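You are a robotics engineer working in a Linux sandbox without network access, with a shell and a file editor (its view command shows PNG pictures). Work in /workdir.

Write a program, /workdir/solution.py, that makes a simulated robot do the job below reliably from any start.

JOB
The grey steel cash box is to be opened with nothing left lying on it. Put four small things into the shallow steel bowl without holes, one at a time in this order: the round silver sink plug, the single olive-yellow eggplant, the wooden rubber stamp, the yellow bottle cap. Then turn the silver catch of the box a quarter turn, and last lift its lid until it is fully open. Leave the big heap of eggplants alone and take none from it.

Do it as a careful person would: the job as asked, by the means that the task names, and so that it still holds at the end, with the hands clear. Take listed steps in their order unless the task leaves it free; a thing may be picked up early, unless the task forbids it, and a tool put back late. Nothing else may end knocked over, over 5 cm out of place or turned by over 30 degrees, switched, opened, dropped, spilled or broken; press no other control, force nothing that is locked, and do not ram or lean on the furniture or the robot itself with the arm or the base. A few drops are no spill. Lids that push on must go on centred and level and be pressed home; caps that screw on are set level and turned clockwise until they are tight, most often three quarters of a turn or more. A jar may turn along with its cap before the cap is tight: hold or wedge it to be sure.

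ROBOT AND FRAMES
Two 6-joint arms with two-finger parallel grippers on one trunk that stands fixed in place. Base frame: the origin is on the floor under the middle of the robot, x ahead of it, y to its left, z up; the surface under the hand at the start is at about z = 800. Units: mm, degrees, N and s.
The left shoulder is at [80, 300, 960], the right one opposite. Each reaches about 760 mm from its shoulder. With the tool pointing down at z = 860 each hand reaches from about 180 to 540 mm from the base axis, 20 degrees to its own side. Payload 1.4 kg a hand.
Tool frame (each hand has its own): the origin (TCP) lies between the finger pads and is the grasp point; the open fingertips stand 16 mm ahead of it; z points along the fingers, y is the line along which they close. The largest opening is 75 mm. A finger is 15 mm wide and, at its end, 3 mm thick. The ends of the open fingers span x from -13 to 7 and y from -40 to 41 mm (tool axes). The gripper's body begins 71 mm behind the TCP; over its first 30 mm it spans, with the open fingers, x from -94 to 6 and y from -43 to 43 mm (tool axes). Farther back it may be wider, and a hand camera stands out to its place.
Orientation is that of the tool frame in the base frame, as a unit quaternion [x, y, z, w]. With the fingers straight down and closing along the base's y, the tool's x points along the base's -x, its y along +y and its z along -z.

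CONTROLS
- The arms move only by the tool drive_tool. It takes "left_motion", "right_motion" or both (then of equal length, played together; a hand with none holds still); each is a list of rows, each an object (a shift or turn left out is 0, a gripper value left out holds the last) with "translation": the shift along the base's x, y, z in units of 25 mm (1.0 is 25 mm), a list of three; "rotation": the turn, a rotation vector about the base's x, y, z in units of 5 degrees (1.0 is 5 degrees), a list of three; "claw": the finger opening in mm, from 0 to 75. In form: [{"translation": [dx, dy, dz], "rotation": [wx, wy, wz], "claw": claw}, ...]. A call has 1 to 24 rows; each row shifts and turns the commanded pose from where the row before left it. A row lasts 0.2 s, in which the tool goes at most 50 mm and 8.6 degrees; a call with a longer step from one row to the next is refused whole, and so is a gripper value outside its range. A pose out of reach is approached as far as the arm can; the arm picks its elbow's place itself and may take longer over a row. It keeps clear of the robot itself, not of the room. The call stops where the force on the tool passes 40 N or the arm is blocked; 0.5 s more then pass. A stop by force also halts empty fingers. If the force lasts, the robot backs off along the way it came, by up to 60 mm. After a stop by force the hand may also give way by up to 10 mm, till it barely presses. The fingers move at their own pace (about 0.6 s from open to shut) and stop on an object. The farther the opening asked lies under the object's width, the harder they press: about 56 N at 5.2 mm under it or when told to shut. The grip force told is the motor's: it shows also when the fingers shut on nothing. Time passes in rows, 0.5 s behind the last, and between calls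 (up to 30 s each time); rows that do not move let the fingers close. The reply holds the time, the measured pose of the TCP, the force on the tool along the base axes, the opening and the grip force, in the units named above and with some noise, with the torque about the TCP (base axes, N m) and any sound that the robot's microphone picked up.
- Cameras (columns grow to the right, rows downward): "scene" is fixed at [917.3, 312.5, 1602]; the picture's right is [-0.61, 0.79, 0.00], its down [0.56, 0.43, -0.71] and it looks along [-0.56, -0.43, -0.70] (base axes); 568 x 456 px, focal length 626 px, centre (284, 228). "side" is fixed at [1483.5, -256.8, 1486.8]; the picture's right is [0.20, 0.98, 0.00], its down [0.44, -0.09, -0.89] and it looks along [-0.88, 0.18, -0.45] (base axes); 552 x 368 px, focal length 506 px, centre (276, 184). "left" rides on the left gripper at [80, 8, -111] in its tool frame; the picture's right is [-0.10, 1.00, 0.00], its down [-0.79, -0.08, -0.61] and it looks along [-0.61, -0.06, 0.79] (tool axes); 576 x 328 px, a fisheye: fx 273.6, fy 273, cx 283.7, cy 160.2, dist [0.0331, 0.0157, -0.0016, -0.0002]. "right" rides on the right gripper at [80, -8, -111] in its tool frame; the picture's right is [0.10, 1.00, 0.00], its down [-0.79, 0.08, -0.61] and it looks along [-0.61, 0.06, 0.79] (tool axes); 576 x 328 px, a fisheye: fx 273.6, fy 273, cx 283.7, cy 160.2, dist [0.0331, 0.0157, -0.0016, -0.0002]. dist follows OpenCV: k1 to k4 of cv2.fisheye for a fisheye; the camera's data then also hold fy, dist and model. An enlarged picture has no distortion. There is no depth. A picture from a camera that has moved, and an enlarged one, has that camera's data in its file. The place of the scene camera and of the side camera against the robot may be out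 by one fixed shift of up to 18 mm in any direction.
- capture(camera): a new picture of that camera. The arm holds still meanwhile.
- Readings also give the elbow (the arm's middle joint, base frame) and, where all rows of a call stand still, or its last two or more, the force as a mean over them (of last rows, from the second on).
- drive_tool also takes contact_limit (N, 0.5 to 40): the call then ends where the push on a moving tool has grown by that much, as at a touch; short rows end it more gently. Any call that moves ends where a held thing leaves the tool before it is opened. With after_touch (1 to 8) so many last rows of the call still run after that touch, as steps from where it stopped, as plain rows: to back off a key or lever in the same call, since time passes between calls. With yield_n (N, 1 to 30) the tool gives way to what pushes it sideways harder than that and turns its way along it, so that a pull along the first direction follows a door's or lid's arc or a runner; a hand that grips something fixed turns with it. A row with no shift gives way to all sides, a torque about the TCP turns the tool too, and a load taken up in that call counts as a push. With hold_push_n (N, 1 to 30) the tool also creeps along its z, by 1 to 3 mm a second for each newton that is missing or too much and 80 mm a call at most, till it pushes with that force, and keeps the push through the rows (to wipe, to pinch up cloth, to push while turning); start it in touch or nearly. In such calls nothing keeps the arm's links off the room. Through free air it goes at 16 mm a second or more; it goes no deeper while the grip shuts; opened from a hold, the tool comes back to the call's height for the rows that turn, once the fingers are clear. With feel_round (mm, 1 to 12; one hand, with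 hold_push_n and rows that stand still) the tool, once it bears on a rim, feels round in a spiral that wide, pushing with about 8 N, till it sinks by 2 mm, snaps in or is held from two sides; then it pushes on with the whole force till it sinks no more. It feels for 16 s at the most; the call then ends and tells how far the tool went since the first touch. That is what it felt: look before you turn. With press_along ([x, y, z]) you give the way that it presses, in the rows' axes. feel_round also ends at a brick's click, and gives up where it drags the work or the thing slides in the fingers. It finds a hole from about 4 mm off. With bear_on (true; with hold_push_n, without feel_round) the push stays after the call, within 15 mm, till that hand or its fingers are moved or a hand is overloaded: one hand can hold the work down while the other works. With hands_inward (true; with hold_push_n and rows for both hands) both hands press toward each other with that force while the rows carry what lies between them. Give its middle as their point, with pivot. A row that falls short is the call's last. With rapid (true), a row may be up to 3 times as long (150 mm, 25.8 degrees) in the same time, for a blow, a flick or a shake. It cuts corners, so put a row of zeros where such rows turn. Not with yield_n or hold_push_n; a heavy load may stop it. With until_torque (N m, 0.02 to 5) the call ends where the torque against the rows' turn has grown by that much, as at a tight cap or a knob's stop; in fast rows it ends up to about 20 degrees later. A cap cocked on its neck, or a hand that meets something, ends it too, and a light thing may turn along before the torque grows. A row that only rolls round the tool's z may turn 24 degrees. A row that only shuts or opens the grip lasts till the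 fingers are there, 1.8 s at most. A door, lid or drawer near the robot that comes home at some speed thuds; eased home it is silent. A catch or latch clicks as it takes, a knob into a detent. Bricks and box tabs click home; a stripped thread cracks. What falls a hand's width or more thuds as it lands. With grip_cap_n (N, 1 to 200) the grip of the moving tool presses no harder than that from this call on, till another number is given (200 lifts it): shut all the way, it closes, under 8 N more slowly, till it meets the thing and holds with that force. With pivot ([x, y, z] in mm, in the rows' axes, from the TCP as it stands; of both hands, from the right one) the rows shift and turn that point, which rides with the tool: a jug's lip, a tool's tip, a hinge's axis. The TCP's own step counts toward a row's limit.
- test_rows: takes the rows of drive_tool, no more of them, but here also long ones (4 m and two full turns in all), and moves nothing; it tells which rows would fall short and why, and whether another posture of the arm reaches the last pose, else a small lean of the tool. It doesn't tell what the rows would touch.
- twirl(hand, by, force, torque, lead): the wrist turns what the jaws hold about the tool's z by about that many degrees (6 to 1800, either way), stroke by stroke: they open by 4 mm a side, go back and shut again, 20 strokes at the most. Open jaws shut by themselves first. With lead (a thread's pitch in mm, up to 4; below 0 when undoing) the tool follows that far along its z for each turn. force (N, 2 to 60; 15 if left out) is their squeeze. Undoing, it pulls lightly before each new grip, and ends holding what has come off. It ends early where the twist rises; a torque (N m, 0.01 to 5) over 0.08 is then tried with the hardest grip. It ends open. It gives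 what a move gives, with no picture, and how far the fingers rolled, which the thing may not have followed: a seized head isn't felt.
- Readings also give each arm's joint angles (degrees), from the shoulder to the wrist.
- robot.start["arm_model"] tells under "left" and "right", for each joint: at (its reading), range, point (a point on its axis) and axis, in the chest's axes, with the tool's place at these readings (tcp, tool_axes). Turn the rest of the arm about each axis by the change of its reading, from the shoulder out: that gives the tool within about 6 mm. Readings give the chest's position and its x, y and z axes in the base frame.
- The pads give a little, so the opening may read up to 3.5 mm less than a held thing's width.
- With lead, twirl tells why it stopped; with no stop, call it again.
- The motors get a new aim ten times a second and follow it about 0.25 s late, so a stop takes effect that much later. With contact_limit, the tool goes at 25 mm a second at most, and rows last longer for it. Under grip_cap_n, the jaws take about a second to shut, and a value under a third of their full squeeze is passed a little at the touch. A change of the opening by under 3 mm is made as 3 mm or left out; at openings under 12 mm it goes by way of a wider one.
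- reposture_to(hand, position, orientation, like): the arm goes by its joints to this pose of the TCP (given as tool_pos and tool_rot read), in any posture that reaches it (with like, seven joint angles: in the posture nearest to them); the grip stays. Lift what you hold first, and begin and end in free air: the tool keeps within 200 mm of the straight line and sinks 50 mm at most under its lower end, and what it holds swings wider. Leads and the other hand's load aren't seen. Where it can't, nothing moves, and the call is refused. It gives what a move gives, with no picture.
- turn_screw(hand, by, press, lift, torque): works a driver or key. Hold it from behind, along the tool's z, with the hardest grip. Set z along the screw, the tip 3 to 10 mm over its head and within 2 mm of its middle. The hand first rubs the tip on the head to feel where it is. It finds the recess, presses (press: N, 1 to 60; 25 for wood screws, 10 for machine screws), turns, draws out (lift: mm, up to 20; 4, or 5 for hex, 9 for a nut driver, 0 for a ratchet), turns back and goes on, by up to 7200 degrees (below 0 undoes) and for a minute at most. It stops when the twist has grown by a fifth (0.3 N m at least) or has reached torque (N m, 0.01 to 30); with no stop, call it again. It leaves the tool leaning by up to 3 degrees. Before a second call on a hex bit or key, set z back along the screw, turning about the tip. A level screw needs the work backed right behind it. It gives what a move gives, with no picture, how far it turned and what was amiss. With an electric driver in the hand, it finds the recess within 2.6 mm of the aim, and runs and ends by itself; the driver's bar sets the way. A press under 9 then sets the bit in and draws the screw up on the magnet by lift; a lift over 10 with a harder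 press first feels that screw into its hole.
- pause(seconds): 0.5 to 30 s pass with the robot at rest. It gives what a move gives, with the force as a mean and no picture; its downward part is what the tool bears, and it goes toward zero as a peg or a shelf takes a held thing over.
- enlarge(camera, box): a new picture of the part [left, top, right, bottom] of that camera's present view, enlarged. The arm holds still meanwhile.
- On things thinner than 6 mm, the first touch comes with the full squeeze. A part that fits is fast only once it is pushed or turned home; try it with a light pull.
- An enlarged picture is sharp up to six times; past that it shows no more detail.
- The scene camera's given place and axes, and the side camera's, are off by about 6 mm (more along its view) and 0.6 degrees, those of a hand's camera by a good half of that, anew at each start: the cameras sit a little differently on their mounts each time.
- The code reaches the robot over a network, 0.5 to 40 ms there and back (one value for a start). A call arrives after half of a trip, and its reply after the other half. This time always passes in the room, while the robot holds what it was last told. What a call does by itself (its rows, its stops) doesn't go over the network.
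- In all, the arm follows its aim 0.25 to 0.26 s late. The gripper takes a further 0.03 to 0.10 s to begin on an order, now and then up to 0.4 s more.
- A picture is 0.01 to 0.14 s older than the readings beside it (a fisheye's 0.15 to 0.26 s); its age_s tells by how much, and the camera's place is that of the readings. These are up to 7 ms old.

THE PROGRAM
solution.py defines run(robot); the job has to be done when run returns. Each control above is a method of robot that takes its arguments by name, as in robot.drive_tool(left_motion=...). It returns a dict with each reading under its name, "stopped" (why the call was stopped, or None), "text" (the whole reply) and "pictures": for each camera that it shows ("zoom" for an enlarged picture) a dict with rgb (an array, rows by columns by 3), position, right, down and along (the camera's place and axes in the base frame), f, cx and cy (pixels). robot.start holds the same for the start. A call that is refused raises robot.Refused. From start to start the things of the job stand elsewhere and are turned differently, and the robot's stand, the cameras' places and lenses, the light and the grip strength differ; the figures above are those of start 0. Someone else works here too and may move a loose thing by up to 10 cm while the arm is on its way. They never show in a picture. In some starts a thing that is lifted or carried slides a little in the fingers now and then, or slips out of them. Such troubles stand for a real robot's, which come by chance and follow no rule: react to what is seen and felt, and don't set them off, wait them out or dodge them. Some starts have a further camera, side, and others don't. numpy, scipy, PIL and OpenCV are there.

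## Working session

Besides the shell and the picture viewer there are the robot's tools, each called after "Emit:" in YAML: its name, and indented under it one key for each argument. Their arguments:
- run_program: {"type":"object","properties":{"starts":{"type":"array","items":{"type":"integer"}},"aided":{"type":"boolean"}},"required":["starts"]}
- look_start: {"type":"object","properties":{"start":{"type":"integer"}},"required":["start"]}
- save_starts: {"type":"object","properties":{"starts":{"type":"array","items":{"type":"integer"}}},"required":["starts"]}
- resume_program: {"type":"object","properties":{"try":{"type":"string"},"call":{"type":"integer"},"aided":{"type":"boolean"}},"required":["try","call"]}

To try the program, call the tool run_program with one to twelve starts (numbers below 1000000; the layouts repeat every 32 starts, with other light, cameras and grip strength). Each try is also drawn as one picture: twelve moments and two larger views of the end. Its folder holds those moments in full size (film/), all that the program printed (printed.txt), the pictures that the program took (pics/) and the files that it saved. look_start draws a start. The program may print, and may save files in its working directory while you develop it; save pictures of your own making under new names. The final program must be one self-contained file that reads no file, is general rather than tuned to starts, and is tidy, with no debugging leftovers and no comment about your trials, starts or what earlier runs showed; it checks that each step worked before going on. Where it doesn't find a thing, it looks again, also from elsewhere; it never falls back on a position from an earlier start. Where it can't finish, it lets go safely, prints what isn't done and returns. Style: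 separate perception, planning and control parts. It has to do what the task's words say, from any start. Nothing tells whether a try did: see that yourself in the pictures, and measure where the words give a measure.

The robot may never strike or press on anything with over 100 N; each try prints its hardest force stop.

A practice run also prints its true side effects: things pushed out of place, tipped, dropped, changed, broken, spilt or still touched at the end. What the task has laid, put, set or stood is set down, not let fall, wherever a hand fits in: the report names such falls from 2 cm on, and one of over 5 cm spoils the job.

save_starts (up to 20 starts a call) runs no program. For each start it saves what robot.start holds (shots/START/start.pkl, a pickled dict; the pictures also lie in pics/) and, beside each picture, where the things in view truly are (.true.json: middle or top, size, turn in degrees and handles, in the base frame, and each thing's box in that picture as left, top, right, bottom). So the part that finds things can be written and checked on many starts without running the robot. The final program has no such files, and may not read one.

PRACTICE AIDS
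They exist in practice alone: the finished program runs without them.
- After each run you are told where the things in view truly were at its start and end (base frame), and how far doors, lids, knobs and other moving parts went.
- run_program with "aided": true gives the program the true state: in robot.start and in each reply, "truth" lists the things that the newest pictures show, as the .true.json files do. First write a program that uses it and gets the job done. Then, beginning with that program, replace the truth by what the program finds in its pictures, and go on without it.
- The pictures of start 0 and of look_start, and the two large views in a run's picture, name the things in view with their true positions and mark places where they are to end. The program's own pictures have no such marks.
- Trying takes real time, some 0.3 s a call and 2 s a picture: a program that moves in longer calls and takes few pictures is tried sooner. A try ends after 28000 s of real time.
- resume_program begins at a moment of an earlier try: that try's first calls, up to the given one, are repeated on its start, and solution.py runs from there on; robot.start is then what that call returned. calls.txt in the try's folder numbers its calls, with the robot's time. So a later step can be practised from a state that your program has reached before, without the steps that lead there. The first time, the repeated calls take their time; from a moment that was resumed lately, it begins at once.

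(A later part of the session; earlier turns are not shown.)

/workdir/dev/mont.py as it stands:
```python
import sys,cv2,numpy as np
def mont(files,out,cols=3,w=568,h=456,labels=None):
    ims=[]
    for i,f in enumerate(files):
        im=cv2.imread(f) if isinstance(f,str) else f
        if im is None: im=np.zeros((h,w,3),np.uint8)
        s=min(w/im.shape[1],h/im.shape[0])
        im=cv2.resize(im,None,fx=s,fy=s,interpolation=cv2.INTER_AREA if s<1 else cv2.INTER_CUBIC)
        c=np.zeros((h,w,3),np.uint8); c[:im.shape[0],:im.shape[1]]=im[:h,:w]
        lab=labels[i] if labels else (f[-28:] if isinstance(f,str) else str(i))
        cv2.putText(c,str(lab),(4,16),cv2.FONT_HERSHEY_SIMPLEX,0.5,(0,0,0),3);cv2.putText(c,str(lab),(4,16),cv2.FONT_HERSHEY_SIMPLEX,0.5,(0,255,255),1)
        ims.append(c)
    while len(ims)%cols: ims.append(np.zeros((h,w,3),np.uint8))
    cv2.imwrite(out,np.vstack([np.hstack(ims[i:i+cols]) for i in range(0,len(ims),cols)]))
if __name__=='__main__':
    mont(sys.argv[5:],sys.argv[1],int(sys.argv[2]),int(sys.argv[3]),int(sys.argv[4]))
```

View /workdir/v/m1.png

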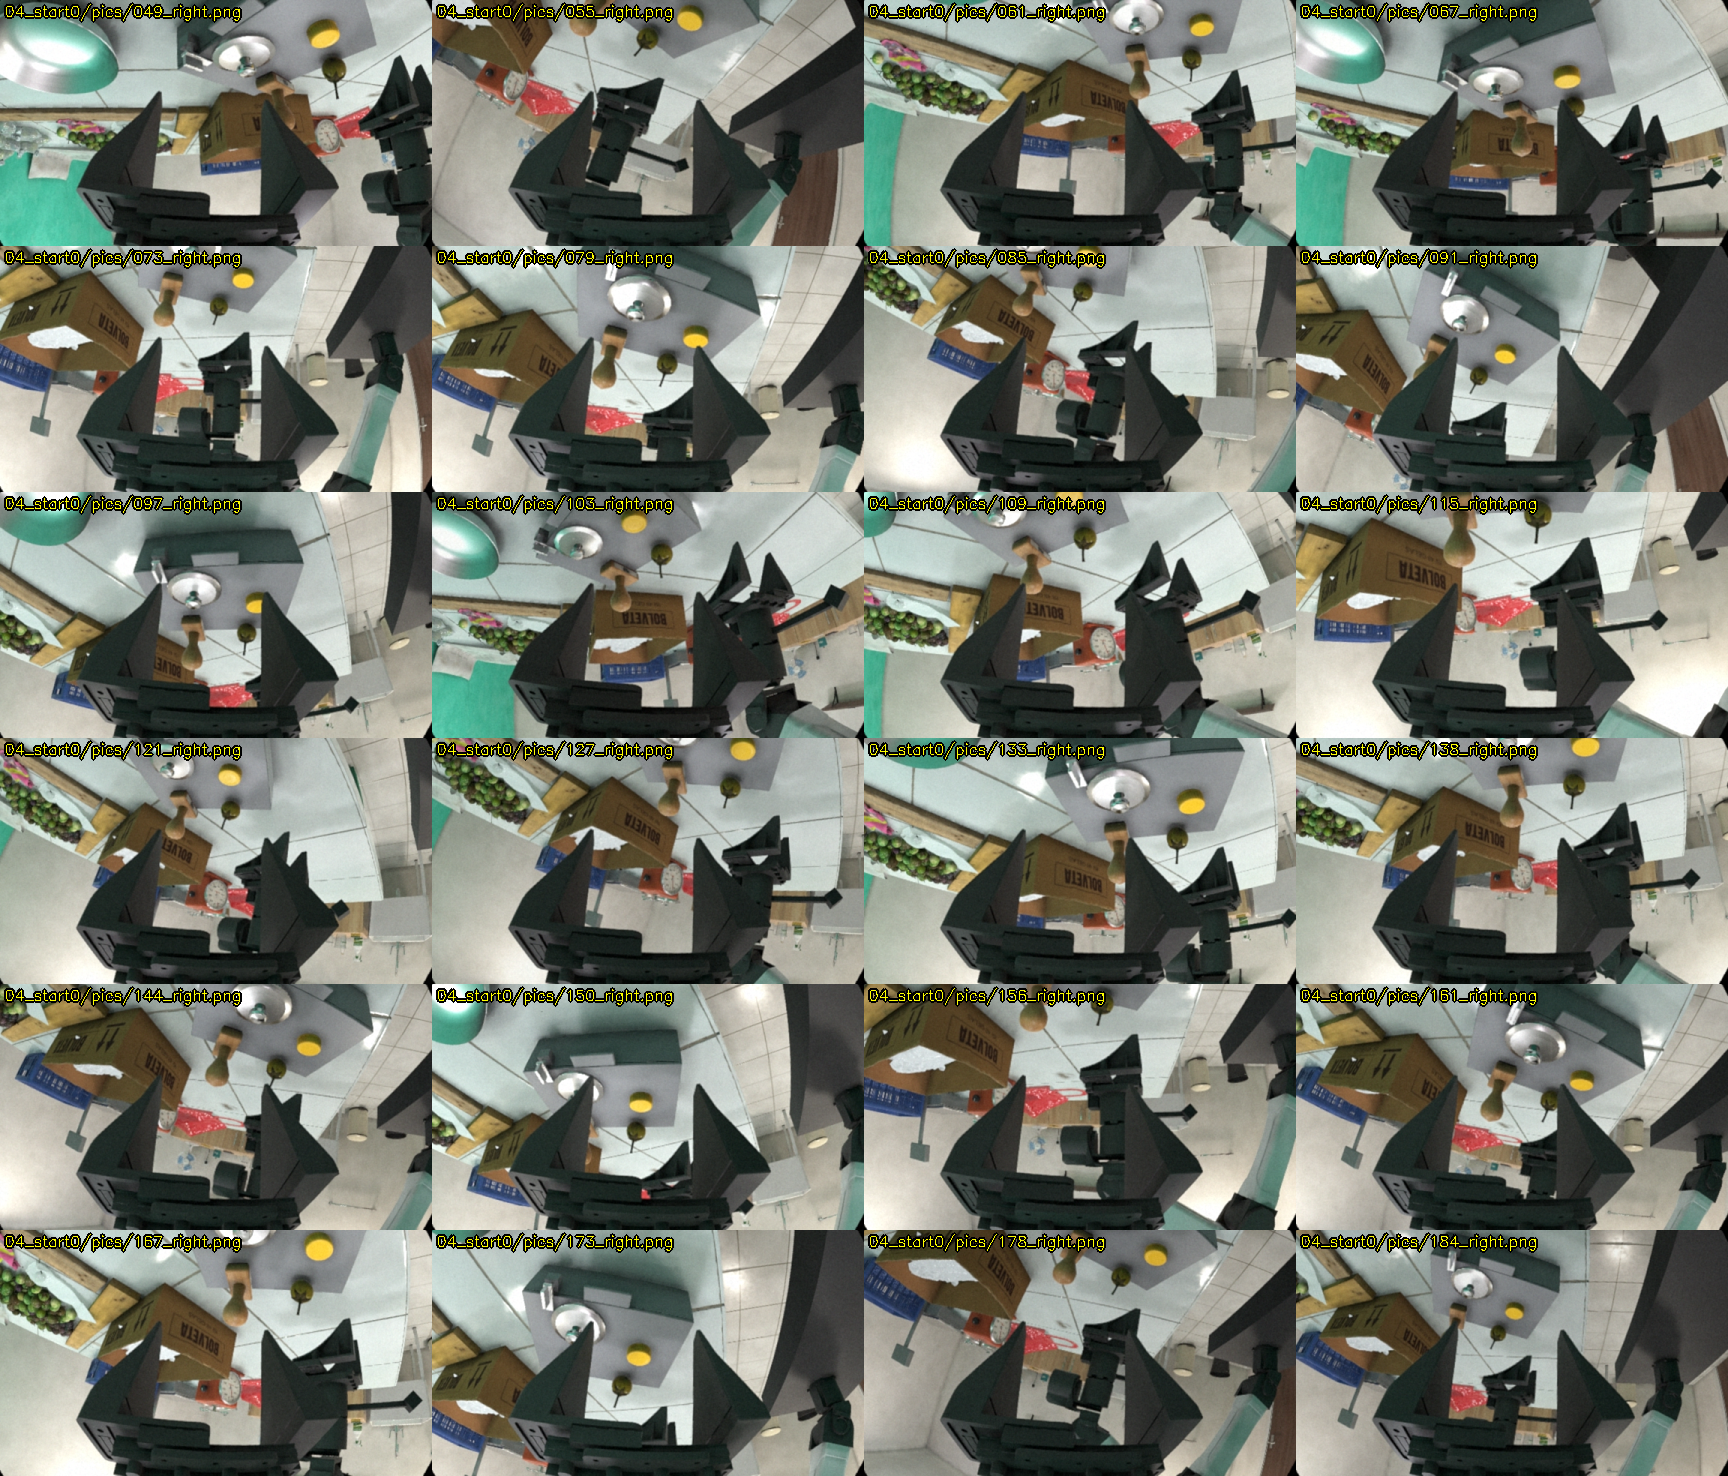

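```bash
cd /workdir; cat > dev/cam0.py <<'E'
import numpy as np,cv2
from scipy.spatial.transform import Rotation as Rot
class View:
    def __init__(s,p):
        s.rgb=p['rgb'];s.pos=np.array(p['position'],float);s.R=Rot.from_matrix(np.array([p['right'],p['down'],p['along']]).T).as_matrix()
        s.f=np.array([p['f'],p.get('fy',p['f'])]);s.c=np.array([p['cx'],p['cy']]);s.k=p.get('dist')
    def pix(s,d):
        if s.k is None: return s.c+s.f*d[...,:2]/d[...,2:]
        r=np.linalg.norm(d[...,:2],axis=-1,keepdims=True)+1e-9;t=np.arctan2(r,d[...,2:]);t2=t*t;k=s.k
        return s.c+s.f*d[...,:2]/r*t*(1+t2*(k[0]+t2*(k[1]+t2*(k[2]+t2*k[3]))))
    def project(s,P): return s.pix((np.asarray(P,float)-s.pos)@s.R)
    def rays(s,uv):
        m=(np.asarray(uv,float)-s.c)/s.f
        if s.k is None: d=np.concatenate([m,np.ones_like(m[...,:1])],-1)
        else:
            r=np.linalg.norm(m,axis=-1,keepdims=True)+1e-9;t=r.copy();k=s.k
            for _ in range(10): t2=t*t;t=r/(1+t2*(k[0]+t2*(k[1]+t2*(k[2]+t2*k[3]))))
            d=np.concatenate([m/r*np.sin(t),np.cos(t)],-1)
        d=d@s.R.T;return d/np.linalg.norm(d,axis=-1,keepdims=True)
E
cat > dev/f1.py <<'E'
import sys;sys.path.insert(0,'dev')
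from cam0 import *;import pickle
from mont import mont
ims=[]
for s in range(32):
    st=pickle.load(open(f'shots/{s}/start.pkl','rb'));v=View(st['pictures']['right'])
    R=Rot.from_quat(st['right_tool_rot']).as_matrix();p=np.array(st['right_tool_pos'])
    if s<4:print(np.round((v.pos-p)@R,2),np.round(R.T@v.R,3).T.tolist(),v.f,v.c,v.k)
    im=cv2.resize(v.rgb[...,::-1],None,fx=3,fy=3,interpolation=cv2.INTER_CUBIC)
    im=(255*(im/255.)**0.6).astype(np.uint8)
    for y in(-37.5,37.5):
        for x,z in((7,16),(0,16),(-13,16),(0,0),(6,-71),(-94,-71)):
            u=v.project(p+R@[x,y,z]);cv2.circle(im,tuple(int(a) for a in (u+.5)*3),3,(0,0,255),-1)
    ims.append(im)
cv2.imwrite('v/m0.png',ims[0])
mont([i[300:520,560:1180] for i in ims[:18]],'v/m1.png',3,620,220)
E
python3 dev/f1.py
```

```text
[  81.09   -8.14 -110.17] [[0.098, 0.995, -0.001], [-0.788, 0.077, -0.611], [-0.608, 0.06, 0.791]] [273.6 273. ] [283.7 160.2] [ 0.0331  0.0157 -0.0016 -0.0002]
[  81.09   -7.73 -109.78] [[0.097, 0.995, 0.0], [-0.787, 0.077, -0.612], [-0.609, 0.059, 0.791]] [273.6 273. ] [283.7 160.2] [ 0.0331  0.0157 -0.0016 -0.0002]
[  79.81   -7.63 -110.05] [[0.096, 0.995, -0.0], [-0.787, 0.076, -0.613], [-0.61, 0.059, 0.79]] [273.6 273. ] [283.7 160.2] [ 0.0331  0.0157 -0.0016 -0.0002]
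[  80.95   -8.33 -109.7 ] [[0.097, 0.995, -0.002], [-0.788, 0.076, -0.611], [-0.608, 0.061, 0.792]] [273.6 273. ] [283.7 160.2] [ 0.0331  0.0157 -0.0016 -0.0002]
```

View /workdir/v/m0.png

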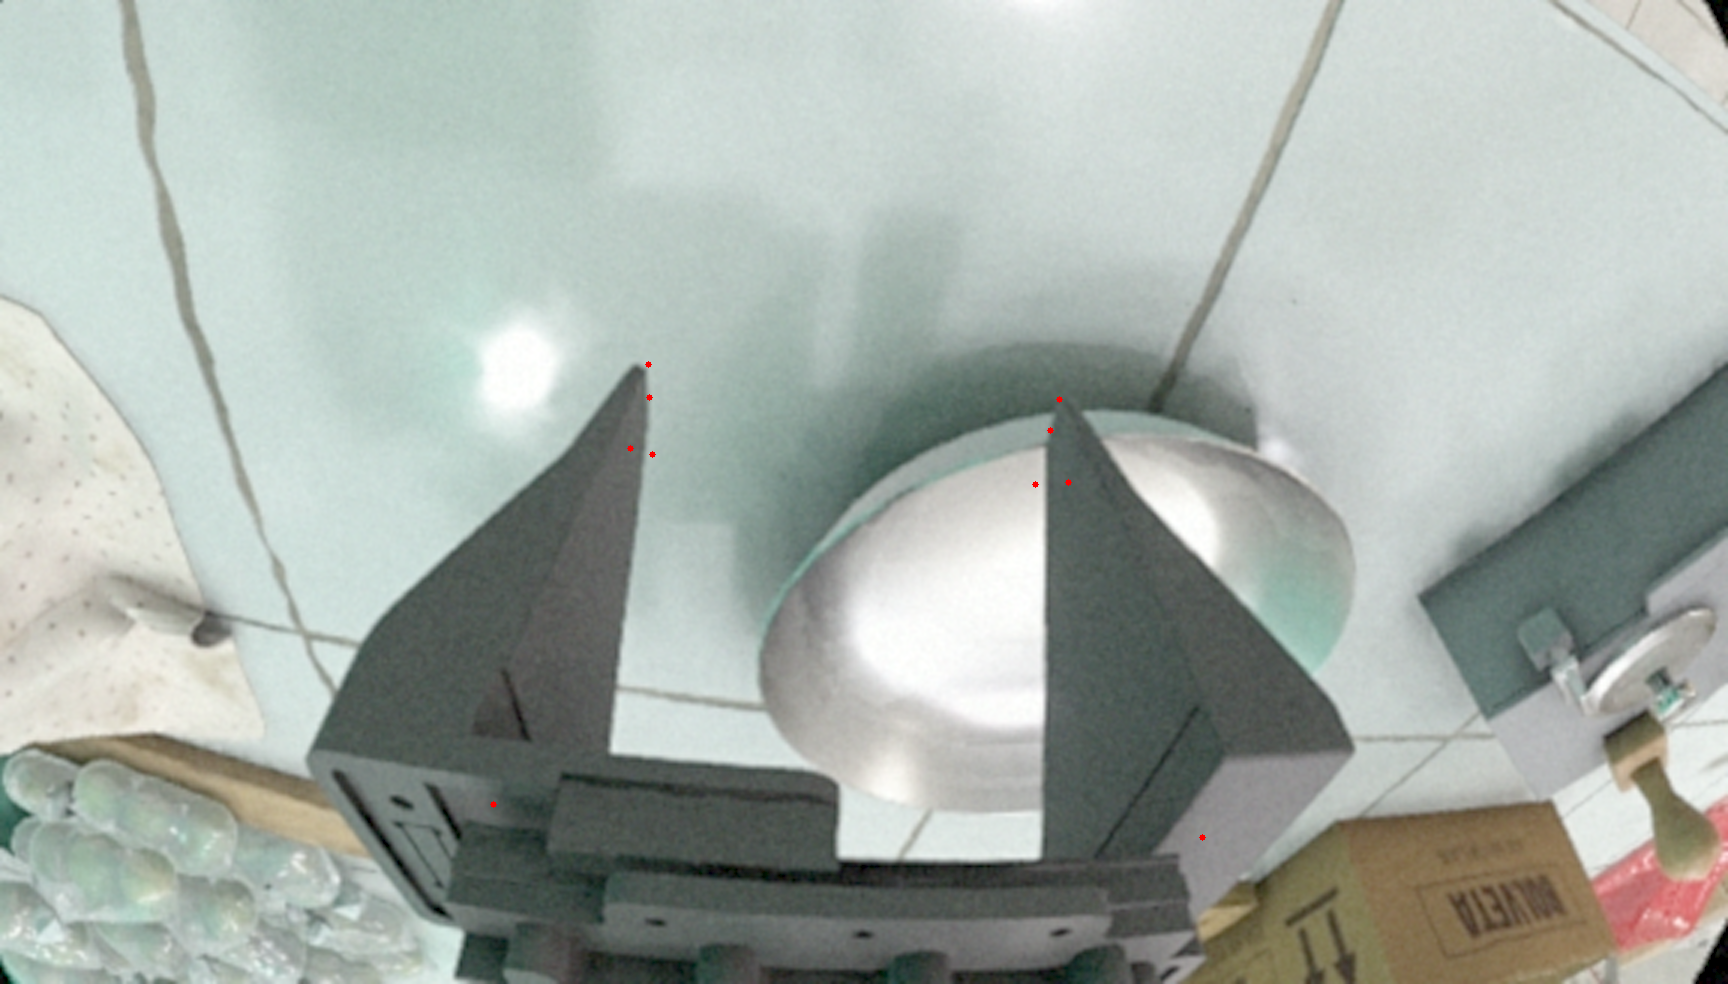

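View /workdir/v/m1.png

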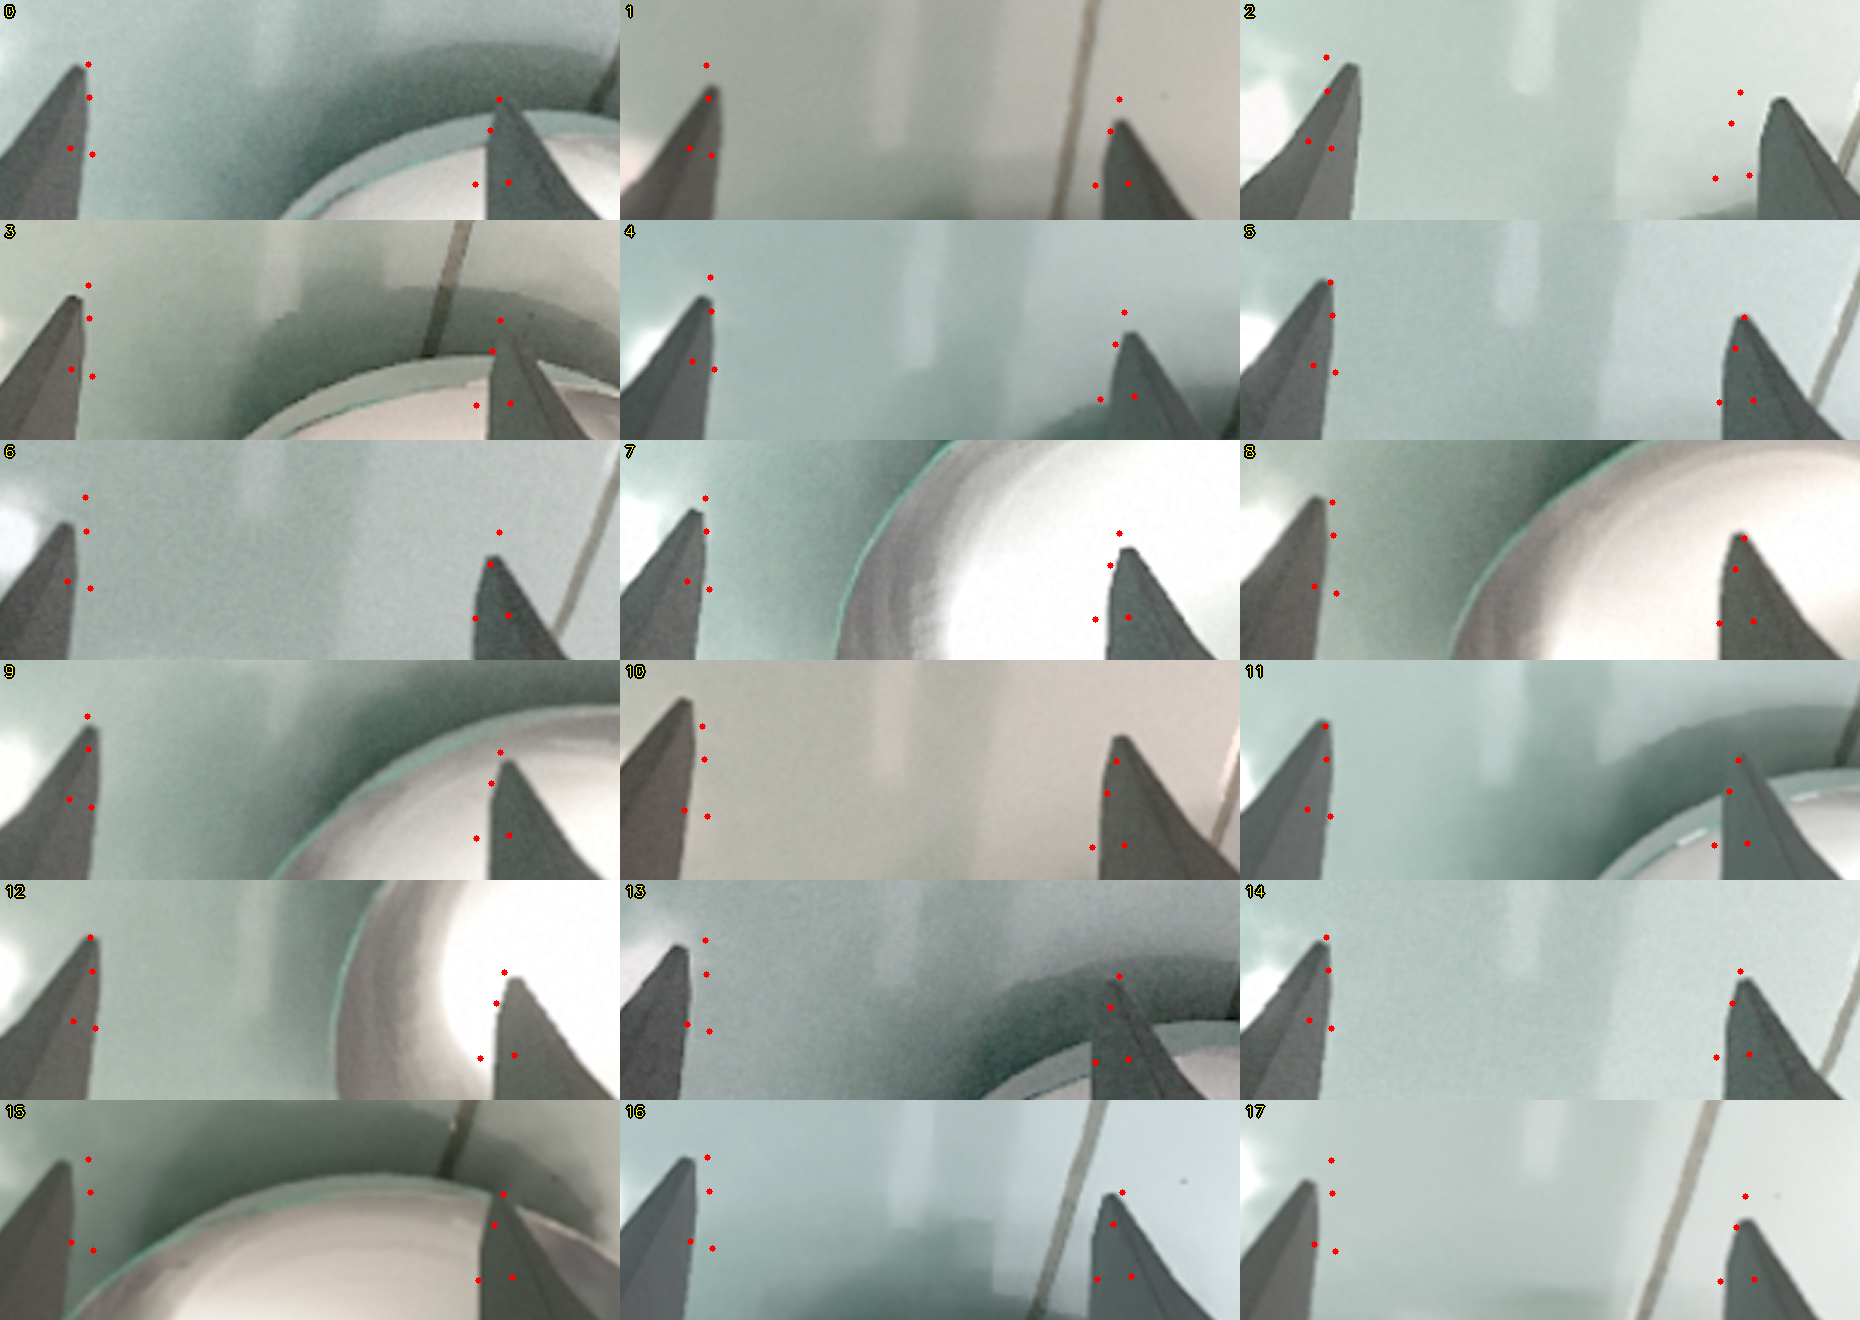

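```bash
cd /workdir; cat > dev/edge0.py <<'E'
from cam0 import *
def sample(img,uv):
    uv=np.asarray(uv,np.float32);sh=uv.shape[:-1];m=uv.reshape(-1,sh[-1],2)
    o=cv2.remap(img,m[...,0],m[...,1],cv2.INTER_LINEAR,borderMode=cv2.BORDER_REPLICATE)
    return o.reshape(sh+img.shape[2:])
def find_edges(img,uv,n,reach,pol,step=0.5):
    s=np.arange(-reach-1,reach+1.01,step);t=np.stack([-n[:,1],n[:,0]],1)
    pr=sum(sample(img,uv[:,None]+s[None,:,None]*n[:,None]+k*t[:,None]) for k in(-1.5,0,1.5))/3
    d=(pr[:,2:]-pr[:,:-2])/(2*step);s=s[1:-1]
    g=np.sqrt((d**2).mean(-1));g=np.where(d.mean(-1)*np.asarray(pol)[:,None]<0,0,g)
    peak=(g[:,1:-1]>=g[:,:-2])&(g[:,1:-1]>g[:,2:])
    sc=np.where(peak,np.sqrt(g[:,1:-1])*np.exp(-0.5*(s[1:-1]/reach)**2),0);i=sc.argmax(1)+1;r=np.arange(len(uv))
    a,b,c=g[r,i-1],g[r,i],g[r,i+1]
    off=s[i]+step*np.clip(0.5*(a-c)/np.minimum(a-2*b+c,-1e-6),-.5,.5)
    return off,np.where(sc.max(1)>0,b,0)
E
cat > dev/f2.py <<'E'
import sys;sys.path.insert(0,'dev')
from edge0 import *;import pickle
from scipy.optimize import least_squares
from scipy.sparse import lil_matrix
from mont import mont
V=[]
for s in range(32):
    st=pickle.load(open(f'shots/{s}/start.pkl','rb'))
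    for h,sg in(('right',1),('left',-1)):
        v=View(st['pictures'][h]);R=Rot.from_quat(st[h+'_tool_rot']).as_matrix();p=np.array(st[h+'_tool_pos'])
        v.pos=(v.pos-p)@R;v.R=R.T@v.R;v.img=cv2.GaussianBlur(v.rgb.astype(np.float32),(0,0),0.7);v.h=h;V.append(v)
for h in('right','left'):
    P=np.array([v.pos for v in V if v.h==h]);print(P.mean(0),P.std(0))
    Rm=Rot.from_matrix([v.R for v in V if v.h==h]).mean();print(Rm.as_matrix().T.round(4))
    for v in V:
        if v.h==h:v.pos=P.mean(0);v.R=Rm.as_matrix()
v=V[0]
def onplane(uv,ax,val):
    d=v.rays(np.array(uv)/3-.5+[2,0]);return v.pos+d*(val-v.pos[ax])/d[ax]
print([onplane(u,0,7).round(1) for u in[(632,368),(570,450),(385,615),(315,750),(1065,398),(1140,500),(1335,705),(1352,745)]])
print([onplane(u,1,y).round(1) for u,y in[((646,400),-37.5),((610,750),-37.5),((1047,450),37.5),((1043,850),37.5)]])
E
python3 dev/f2.py
```

```text
[  80.26456094   -7.98982725 -109.83491976] [0.59533621 0.60380163 0.23306139]
[[ 9.750e-02  9.952e-01 -4.000e-04]
 [-7.872e-01  7.680e-02 -6.119e-01]
 [-6.090e-01  6.000e-02  7.909e-01]]
[  80.40234011    7.93374643 -112.09847161] [0.2074385  0.1827699  0.23711567]
[[-9.770e-02  9.952e-01 -1.000e-04]
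 [-7.871e-01 -7.730e-02 -6.119e-01]
 [-6.090e-01 -5.970e-02  7.909e-01]]
[array([  7. , -38.6,  13.4]), array([  7. , -42.8, -12. ]), array([  7. , -57.6, -48.5]), array([  7. , -58. , -68.8]), array([ 7. , 39.4, 15.6]), array([  7. ,  45.6, -13.5]), array([  7. ,  63. , -54.1]), array([  7. ,  62.7, -60.6])]
[array([ -2.8, -37.5,  18.5]), array([-43.4, -37.5, -31.3]), array([-2.4, 37.5, 12. ]), array([-43.4,  37.5, -46.8])]
```

```bash
cd /workdir; cat > dev/f3.py <<'E'
import sys;sys.path.insert(0,'dev')
from edge0 import *;import pickle
for s in(0,32):
    st,log=pickle.load(open(f'runs/004_start{s}/log.pkl','rb'))
    P=[];Rs=[]
    for tag,r,pic in log:
        v=View(pic);R=Rot.from_quat(r['right_tool_rot']).as_matrix();p=np.array(r['right_tool_pos'])
        P.append((v.pos-p)@R);Rs.append(R.T@v.R)
    print(np.median(P,0),np.std(P,0),Rot.from_matrix(Rs).mean().as_matrix().T.round(4))
E
python3 dev/f3.py
```

```text
[  81.32718386   -7.54409729 -110.31651849] [0.1984441  0.33354068 0.20207253] [[ 0.0963  0.9954 -0.    ]
 [-0.7873  0.0762 -0.6118]
 [-0.6089  0.0589  0.791 ]]
[  81.68735998   -7.9659641  -110.39907122] [0.22370126 0.45130362 0.29326112] [[ 9.710e-02  9.953e-01  1.000e-04]
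 [-7.872e-01  7.690e-02 -6.118e-01]
 [-6.090e-01  5.930e-02  7.910e-01]]
```

```bash
cd /workdir; cat >> dev/f2.py <<'E'
def model(m):
    # outer edge in the plane x=7, inner edge in the plane y=37.5
    P=[];T=[];S=[]
    for sg in(-1,1):
        O=np.array([[7,37.5+m[0],m[1]],[7,37.5+m[2],-12],[7,37.5+m[3],-48]]);I=np.array([[m[4],37.5,m[1]-3],[m[5],37.5,-32]])
        for a,b,n,pl in((O[0],O[1],7,1),(O[1],O[2],10,1),(I[0],I[1],14,-1)):
            for t in np.linspace(.12,.88,n):P.append((a+t*(b-a))*[1,sg,1]);T.append((b-a)*[1,sg,1]);S.append(pl*sg)
        P.append(np.array([7,(37.5+m[0]/2)*sg,m[1]]));T.append(np.array([0,1.,0]));S.append(1)
    T=np.array(T);return np.array(P),T/np.linalg.norm(T,axis=1)[:,None],np.array(S)
def cam(v,x): return v.pos+x[:3],Rot.from_rotvec(x[3:]/57.3).as_matrix()@v.R
def pr(v,x,P):
    p,R=cam(v,x);return v.pix((P-p)@R)
m=np.array([2.5,15,6.5,22,-4,-43.]);X=np.zeros((len(V),6))
for reach in(14,6,3,2):
    obs=[]
    P,T,S=model(m)
    for v,x in zip(V,X):
        uv=pr(v,x,P);t=pr(v,x,P+T)-uv;t/=np.linalg.norm(t,axis=1)[:,None];n=np.stack([t[:,1],-t[:,0]],1)*S[:,None]
        off,g=find_edges(v.img,uv,n,reach,np.ones(len(P)));obs.append((uv+off[:,None]*n,n,np.minimum(g/10,1)))
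    def res(z):
        P,_,_=model(z[:6]);r=[]
        for v,x,(q,n,w) in zip(V,z[6:].reshape(-1,6),obs): r.append(np.r_[((pr(v,x,P)-q)*n).sum(1)*w/0.4,x[:3]/3,x[3:]/0.3])
        return np.concatenate(r)
    k=len(P)+6;sp=lil_matrix((k*len(V),6+6*len(V)),dtype=int);sp[:,:6]=1
    for i in range(len(V)):sp[i*k:(i+1)*k,6+6*i:12+6*i]=1
    s=least_squares(res,np.r_[m,X.ravel()],jac_sparsity=sp,loss='soft_l1',max_nfev=30);m=s.x[:6];X=s.x[6:].reshape(-1,6)
    r=s.fun.reshape(-1,k)[:,:-6]*.4
    print(reach,m.round(2),np.median(np.abs(r)).round(2),X.mean(0).round(2),X.std(0).round(2))
print(np.median(r,0).round(1))
ims=[]
for v,x in list(zip(V,X))[:6]:
    im=cv2.resize(v.rgb[...,::-1],None,fx=3,fy=3,interpolation=cv2.INTER_CUBIC)
    for u in pr(v,x,model(m)[0]):cv2.circle(im,tuple(int(a) for a in (u+.5)*3),2,(0,0,255),-1)
    ims.append(im[300:850,280:1420])
mont(ims,'v/m1.png',2,855,412)
E
python3 dev/f2.py | tail -9
```

```text
14 [  1.9   13.5    6.43  21.41 -13.27 -40.49] 0.12 [-1.32 -0.16  1.89 -0.09  0.07  0.01] [2.58 1.67 2.88 0.2  0.21 0.24]
6 [  1.76  14.01   6.31  21.31 -12.84 -40.61] 0.1 [-1.53 -0.22  2.26 -0.09  0.07 -0.03] [2.57 2.05 3.14 0.19 0.18 0.14]
3 [  1.77  14.01   6.32  21.3  -12.76 -40.61] 0.09 [-1.52 -0.22  2.23 -0.09  0.07 -0.03] [2.57 2.05 3.14 0.19 0.18 0.14]
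2 [  1.77  14.01   6.32  21.3  -12.75 -40.62] 0.09 [-1.52 -0.22  2.23 -0.09  0.07 -0.02] [2.57 2.05 3.13 0.19 0.19 0.14]
[ 0.   0.  -0.   0.   0.   0.   0.   0.   0.   0.   0.   0.   0.   0.
  0.   0.  -0.   0.1 -0.1 -0.1 -0.1 -0.1 -0.1 -0.1 -0.   0.   0.1  0.1
  0.1  0.2  0.3 -0.   0.   0.   0.  -0.  -0.1 -0.  -0.   0.   0.  -0.
 -0.  -0.   0.   0.   0.  -0.  -0.   0.  -0.1 -0.1 -0.1 -0.1 -0.1 -0.
 -0.   0.   0.   0.1  0.   0.1  0.   0. ]
```

View /workdir/v/m1.png

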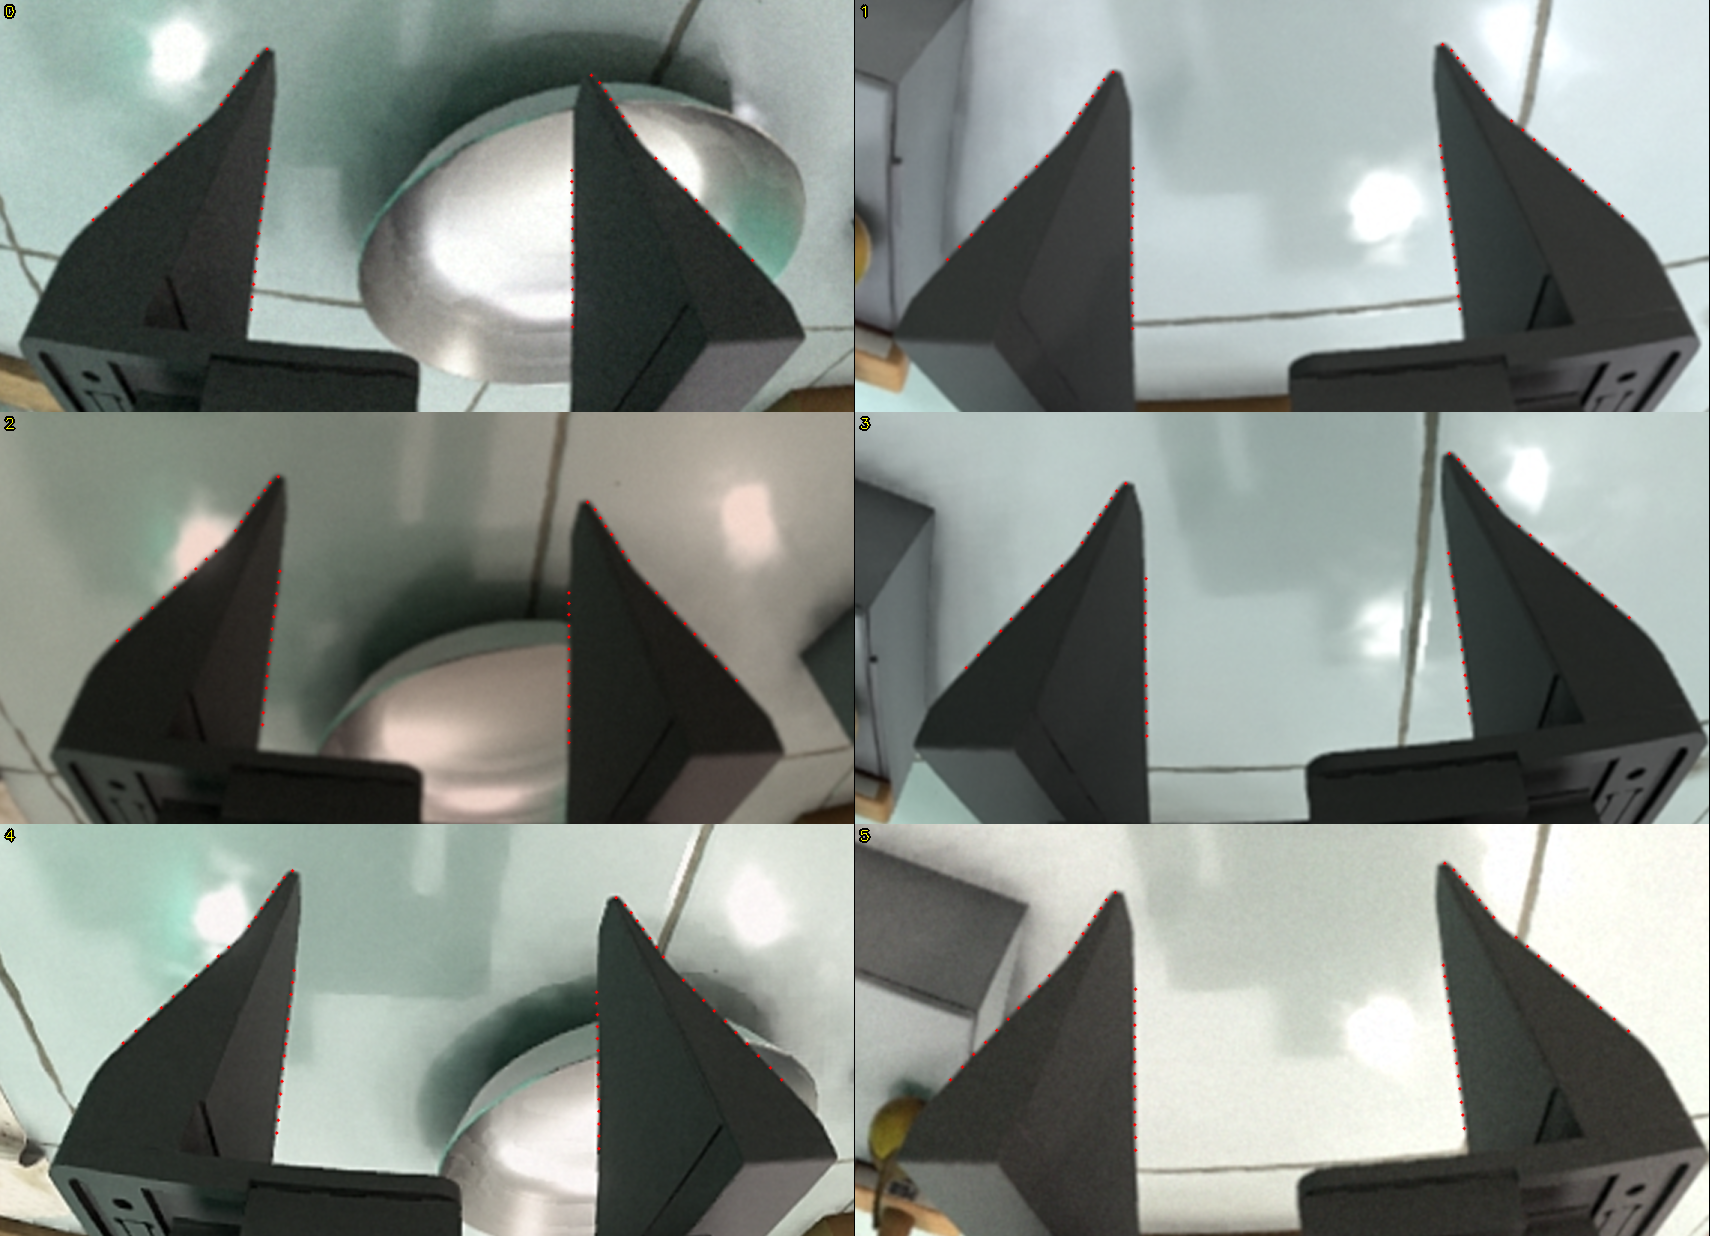

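```bash
cd /workdir; sed -i 's/I=np.array(\[\[m\[4\],37.5,m\[1\]-3\],\[m\[5\],37.5,-32\]\])/I=np.array([[m[4],37.5+m[6],m[1]-3],[m[5],37.5+m[6],-32]])/; s/m=np.array(\[2.5,15,6.5,22,-4,-43.\])/m=np.array([2.5,15,6.5,22,-10,-41.,0.5])/; s/z\[:6\]/z[:7]/; s/z\[6:\]/z[7:]/; s/6+6\*len(V)/7+6*len(V)/; s/sp\[:,:6\]/sp[:,:7]/; s/6+6\*i:12+6\*i/7+6*i:13+6*i/; s/s.x\[:6\]/s.x[:7]/; s/s.x\[6:\]/s.x[7:]/' dev/f2.py; python3 dev/f2.py | tail -9 | head -4
```

```text
14 [  2.61  14.     7.24  22.21 -13.32 -41.52   0.78] 0.12 [-0.04 -0.17  0.18 -0.09  0.08  0.  ] [2.61 1.72 3.02 0.2  0.23 0.23]
6 [  2.61  14.7    7.3   22.29 -13.53 -41.8    0.9 ] 0.1 [ 0.02 -0.22  0.23 -0.09  0.07 -0.02] [2.63 2.08 3.2  0.19 0.18 0.14]
3 [  2.61  14.68   7.29  22.29 -13.54 -41.81   0.9 ] 0.1 [ 0.02 -0.21  0.23 -0.09  0.08 -0.02] [2.63 2.09 3.19 0.19 0.18 0.13]
2 [  2.6   14.68   7.29  22.28 -13.55 -41.82   0.9 ] 0.1 [ 0.01 -0.22  0.23 -0.09  0.08 -0.02] [2.63 2.09 3.2  0.19 0.18 0.13]
```

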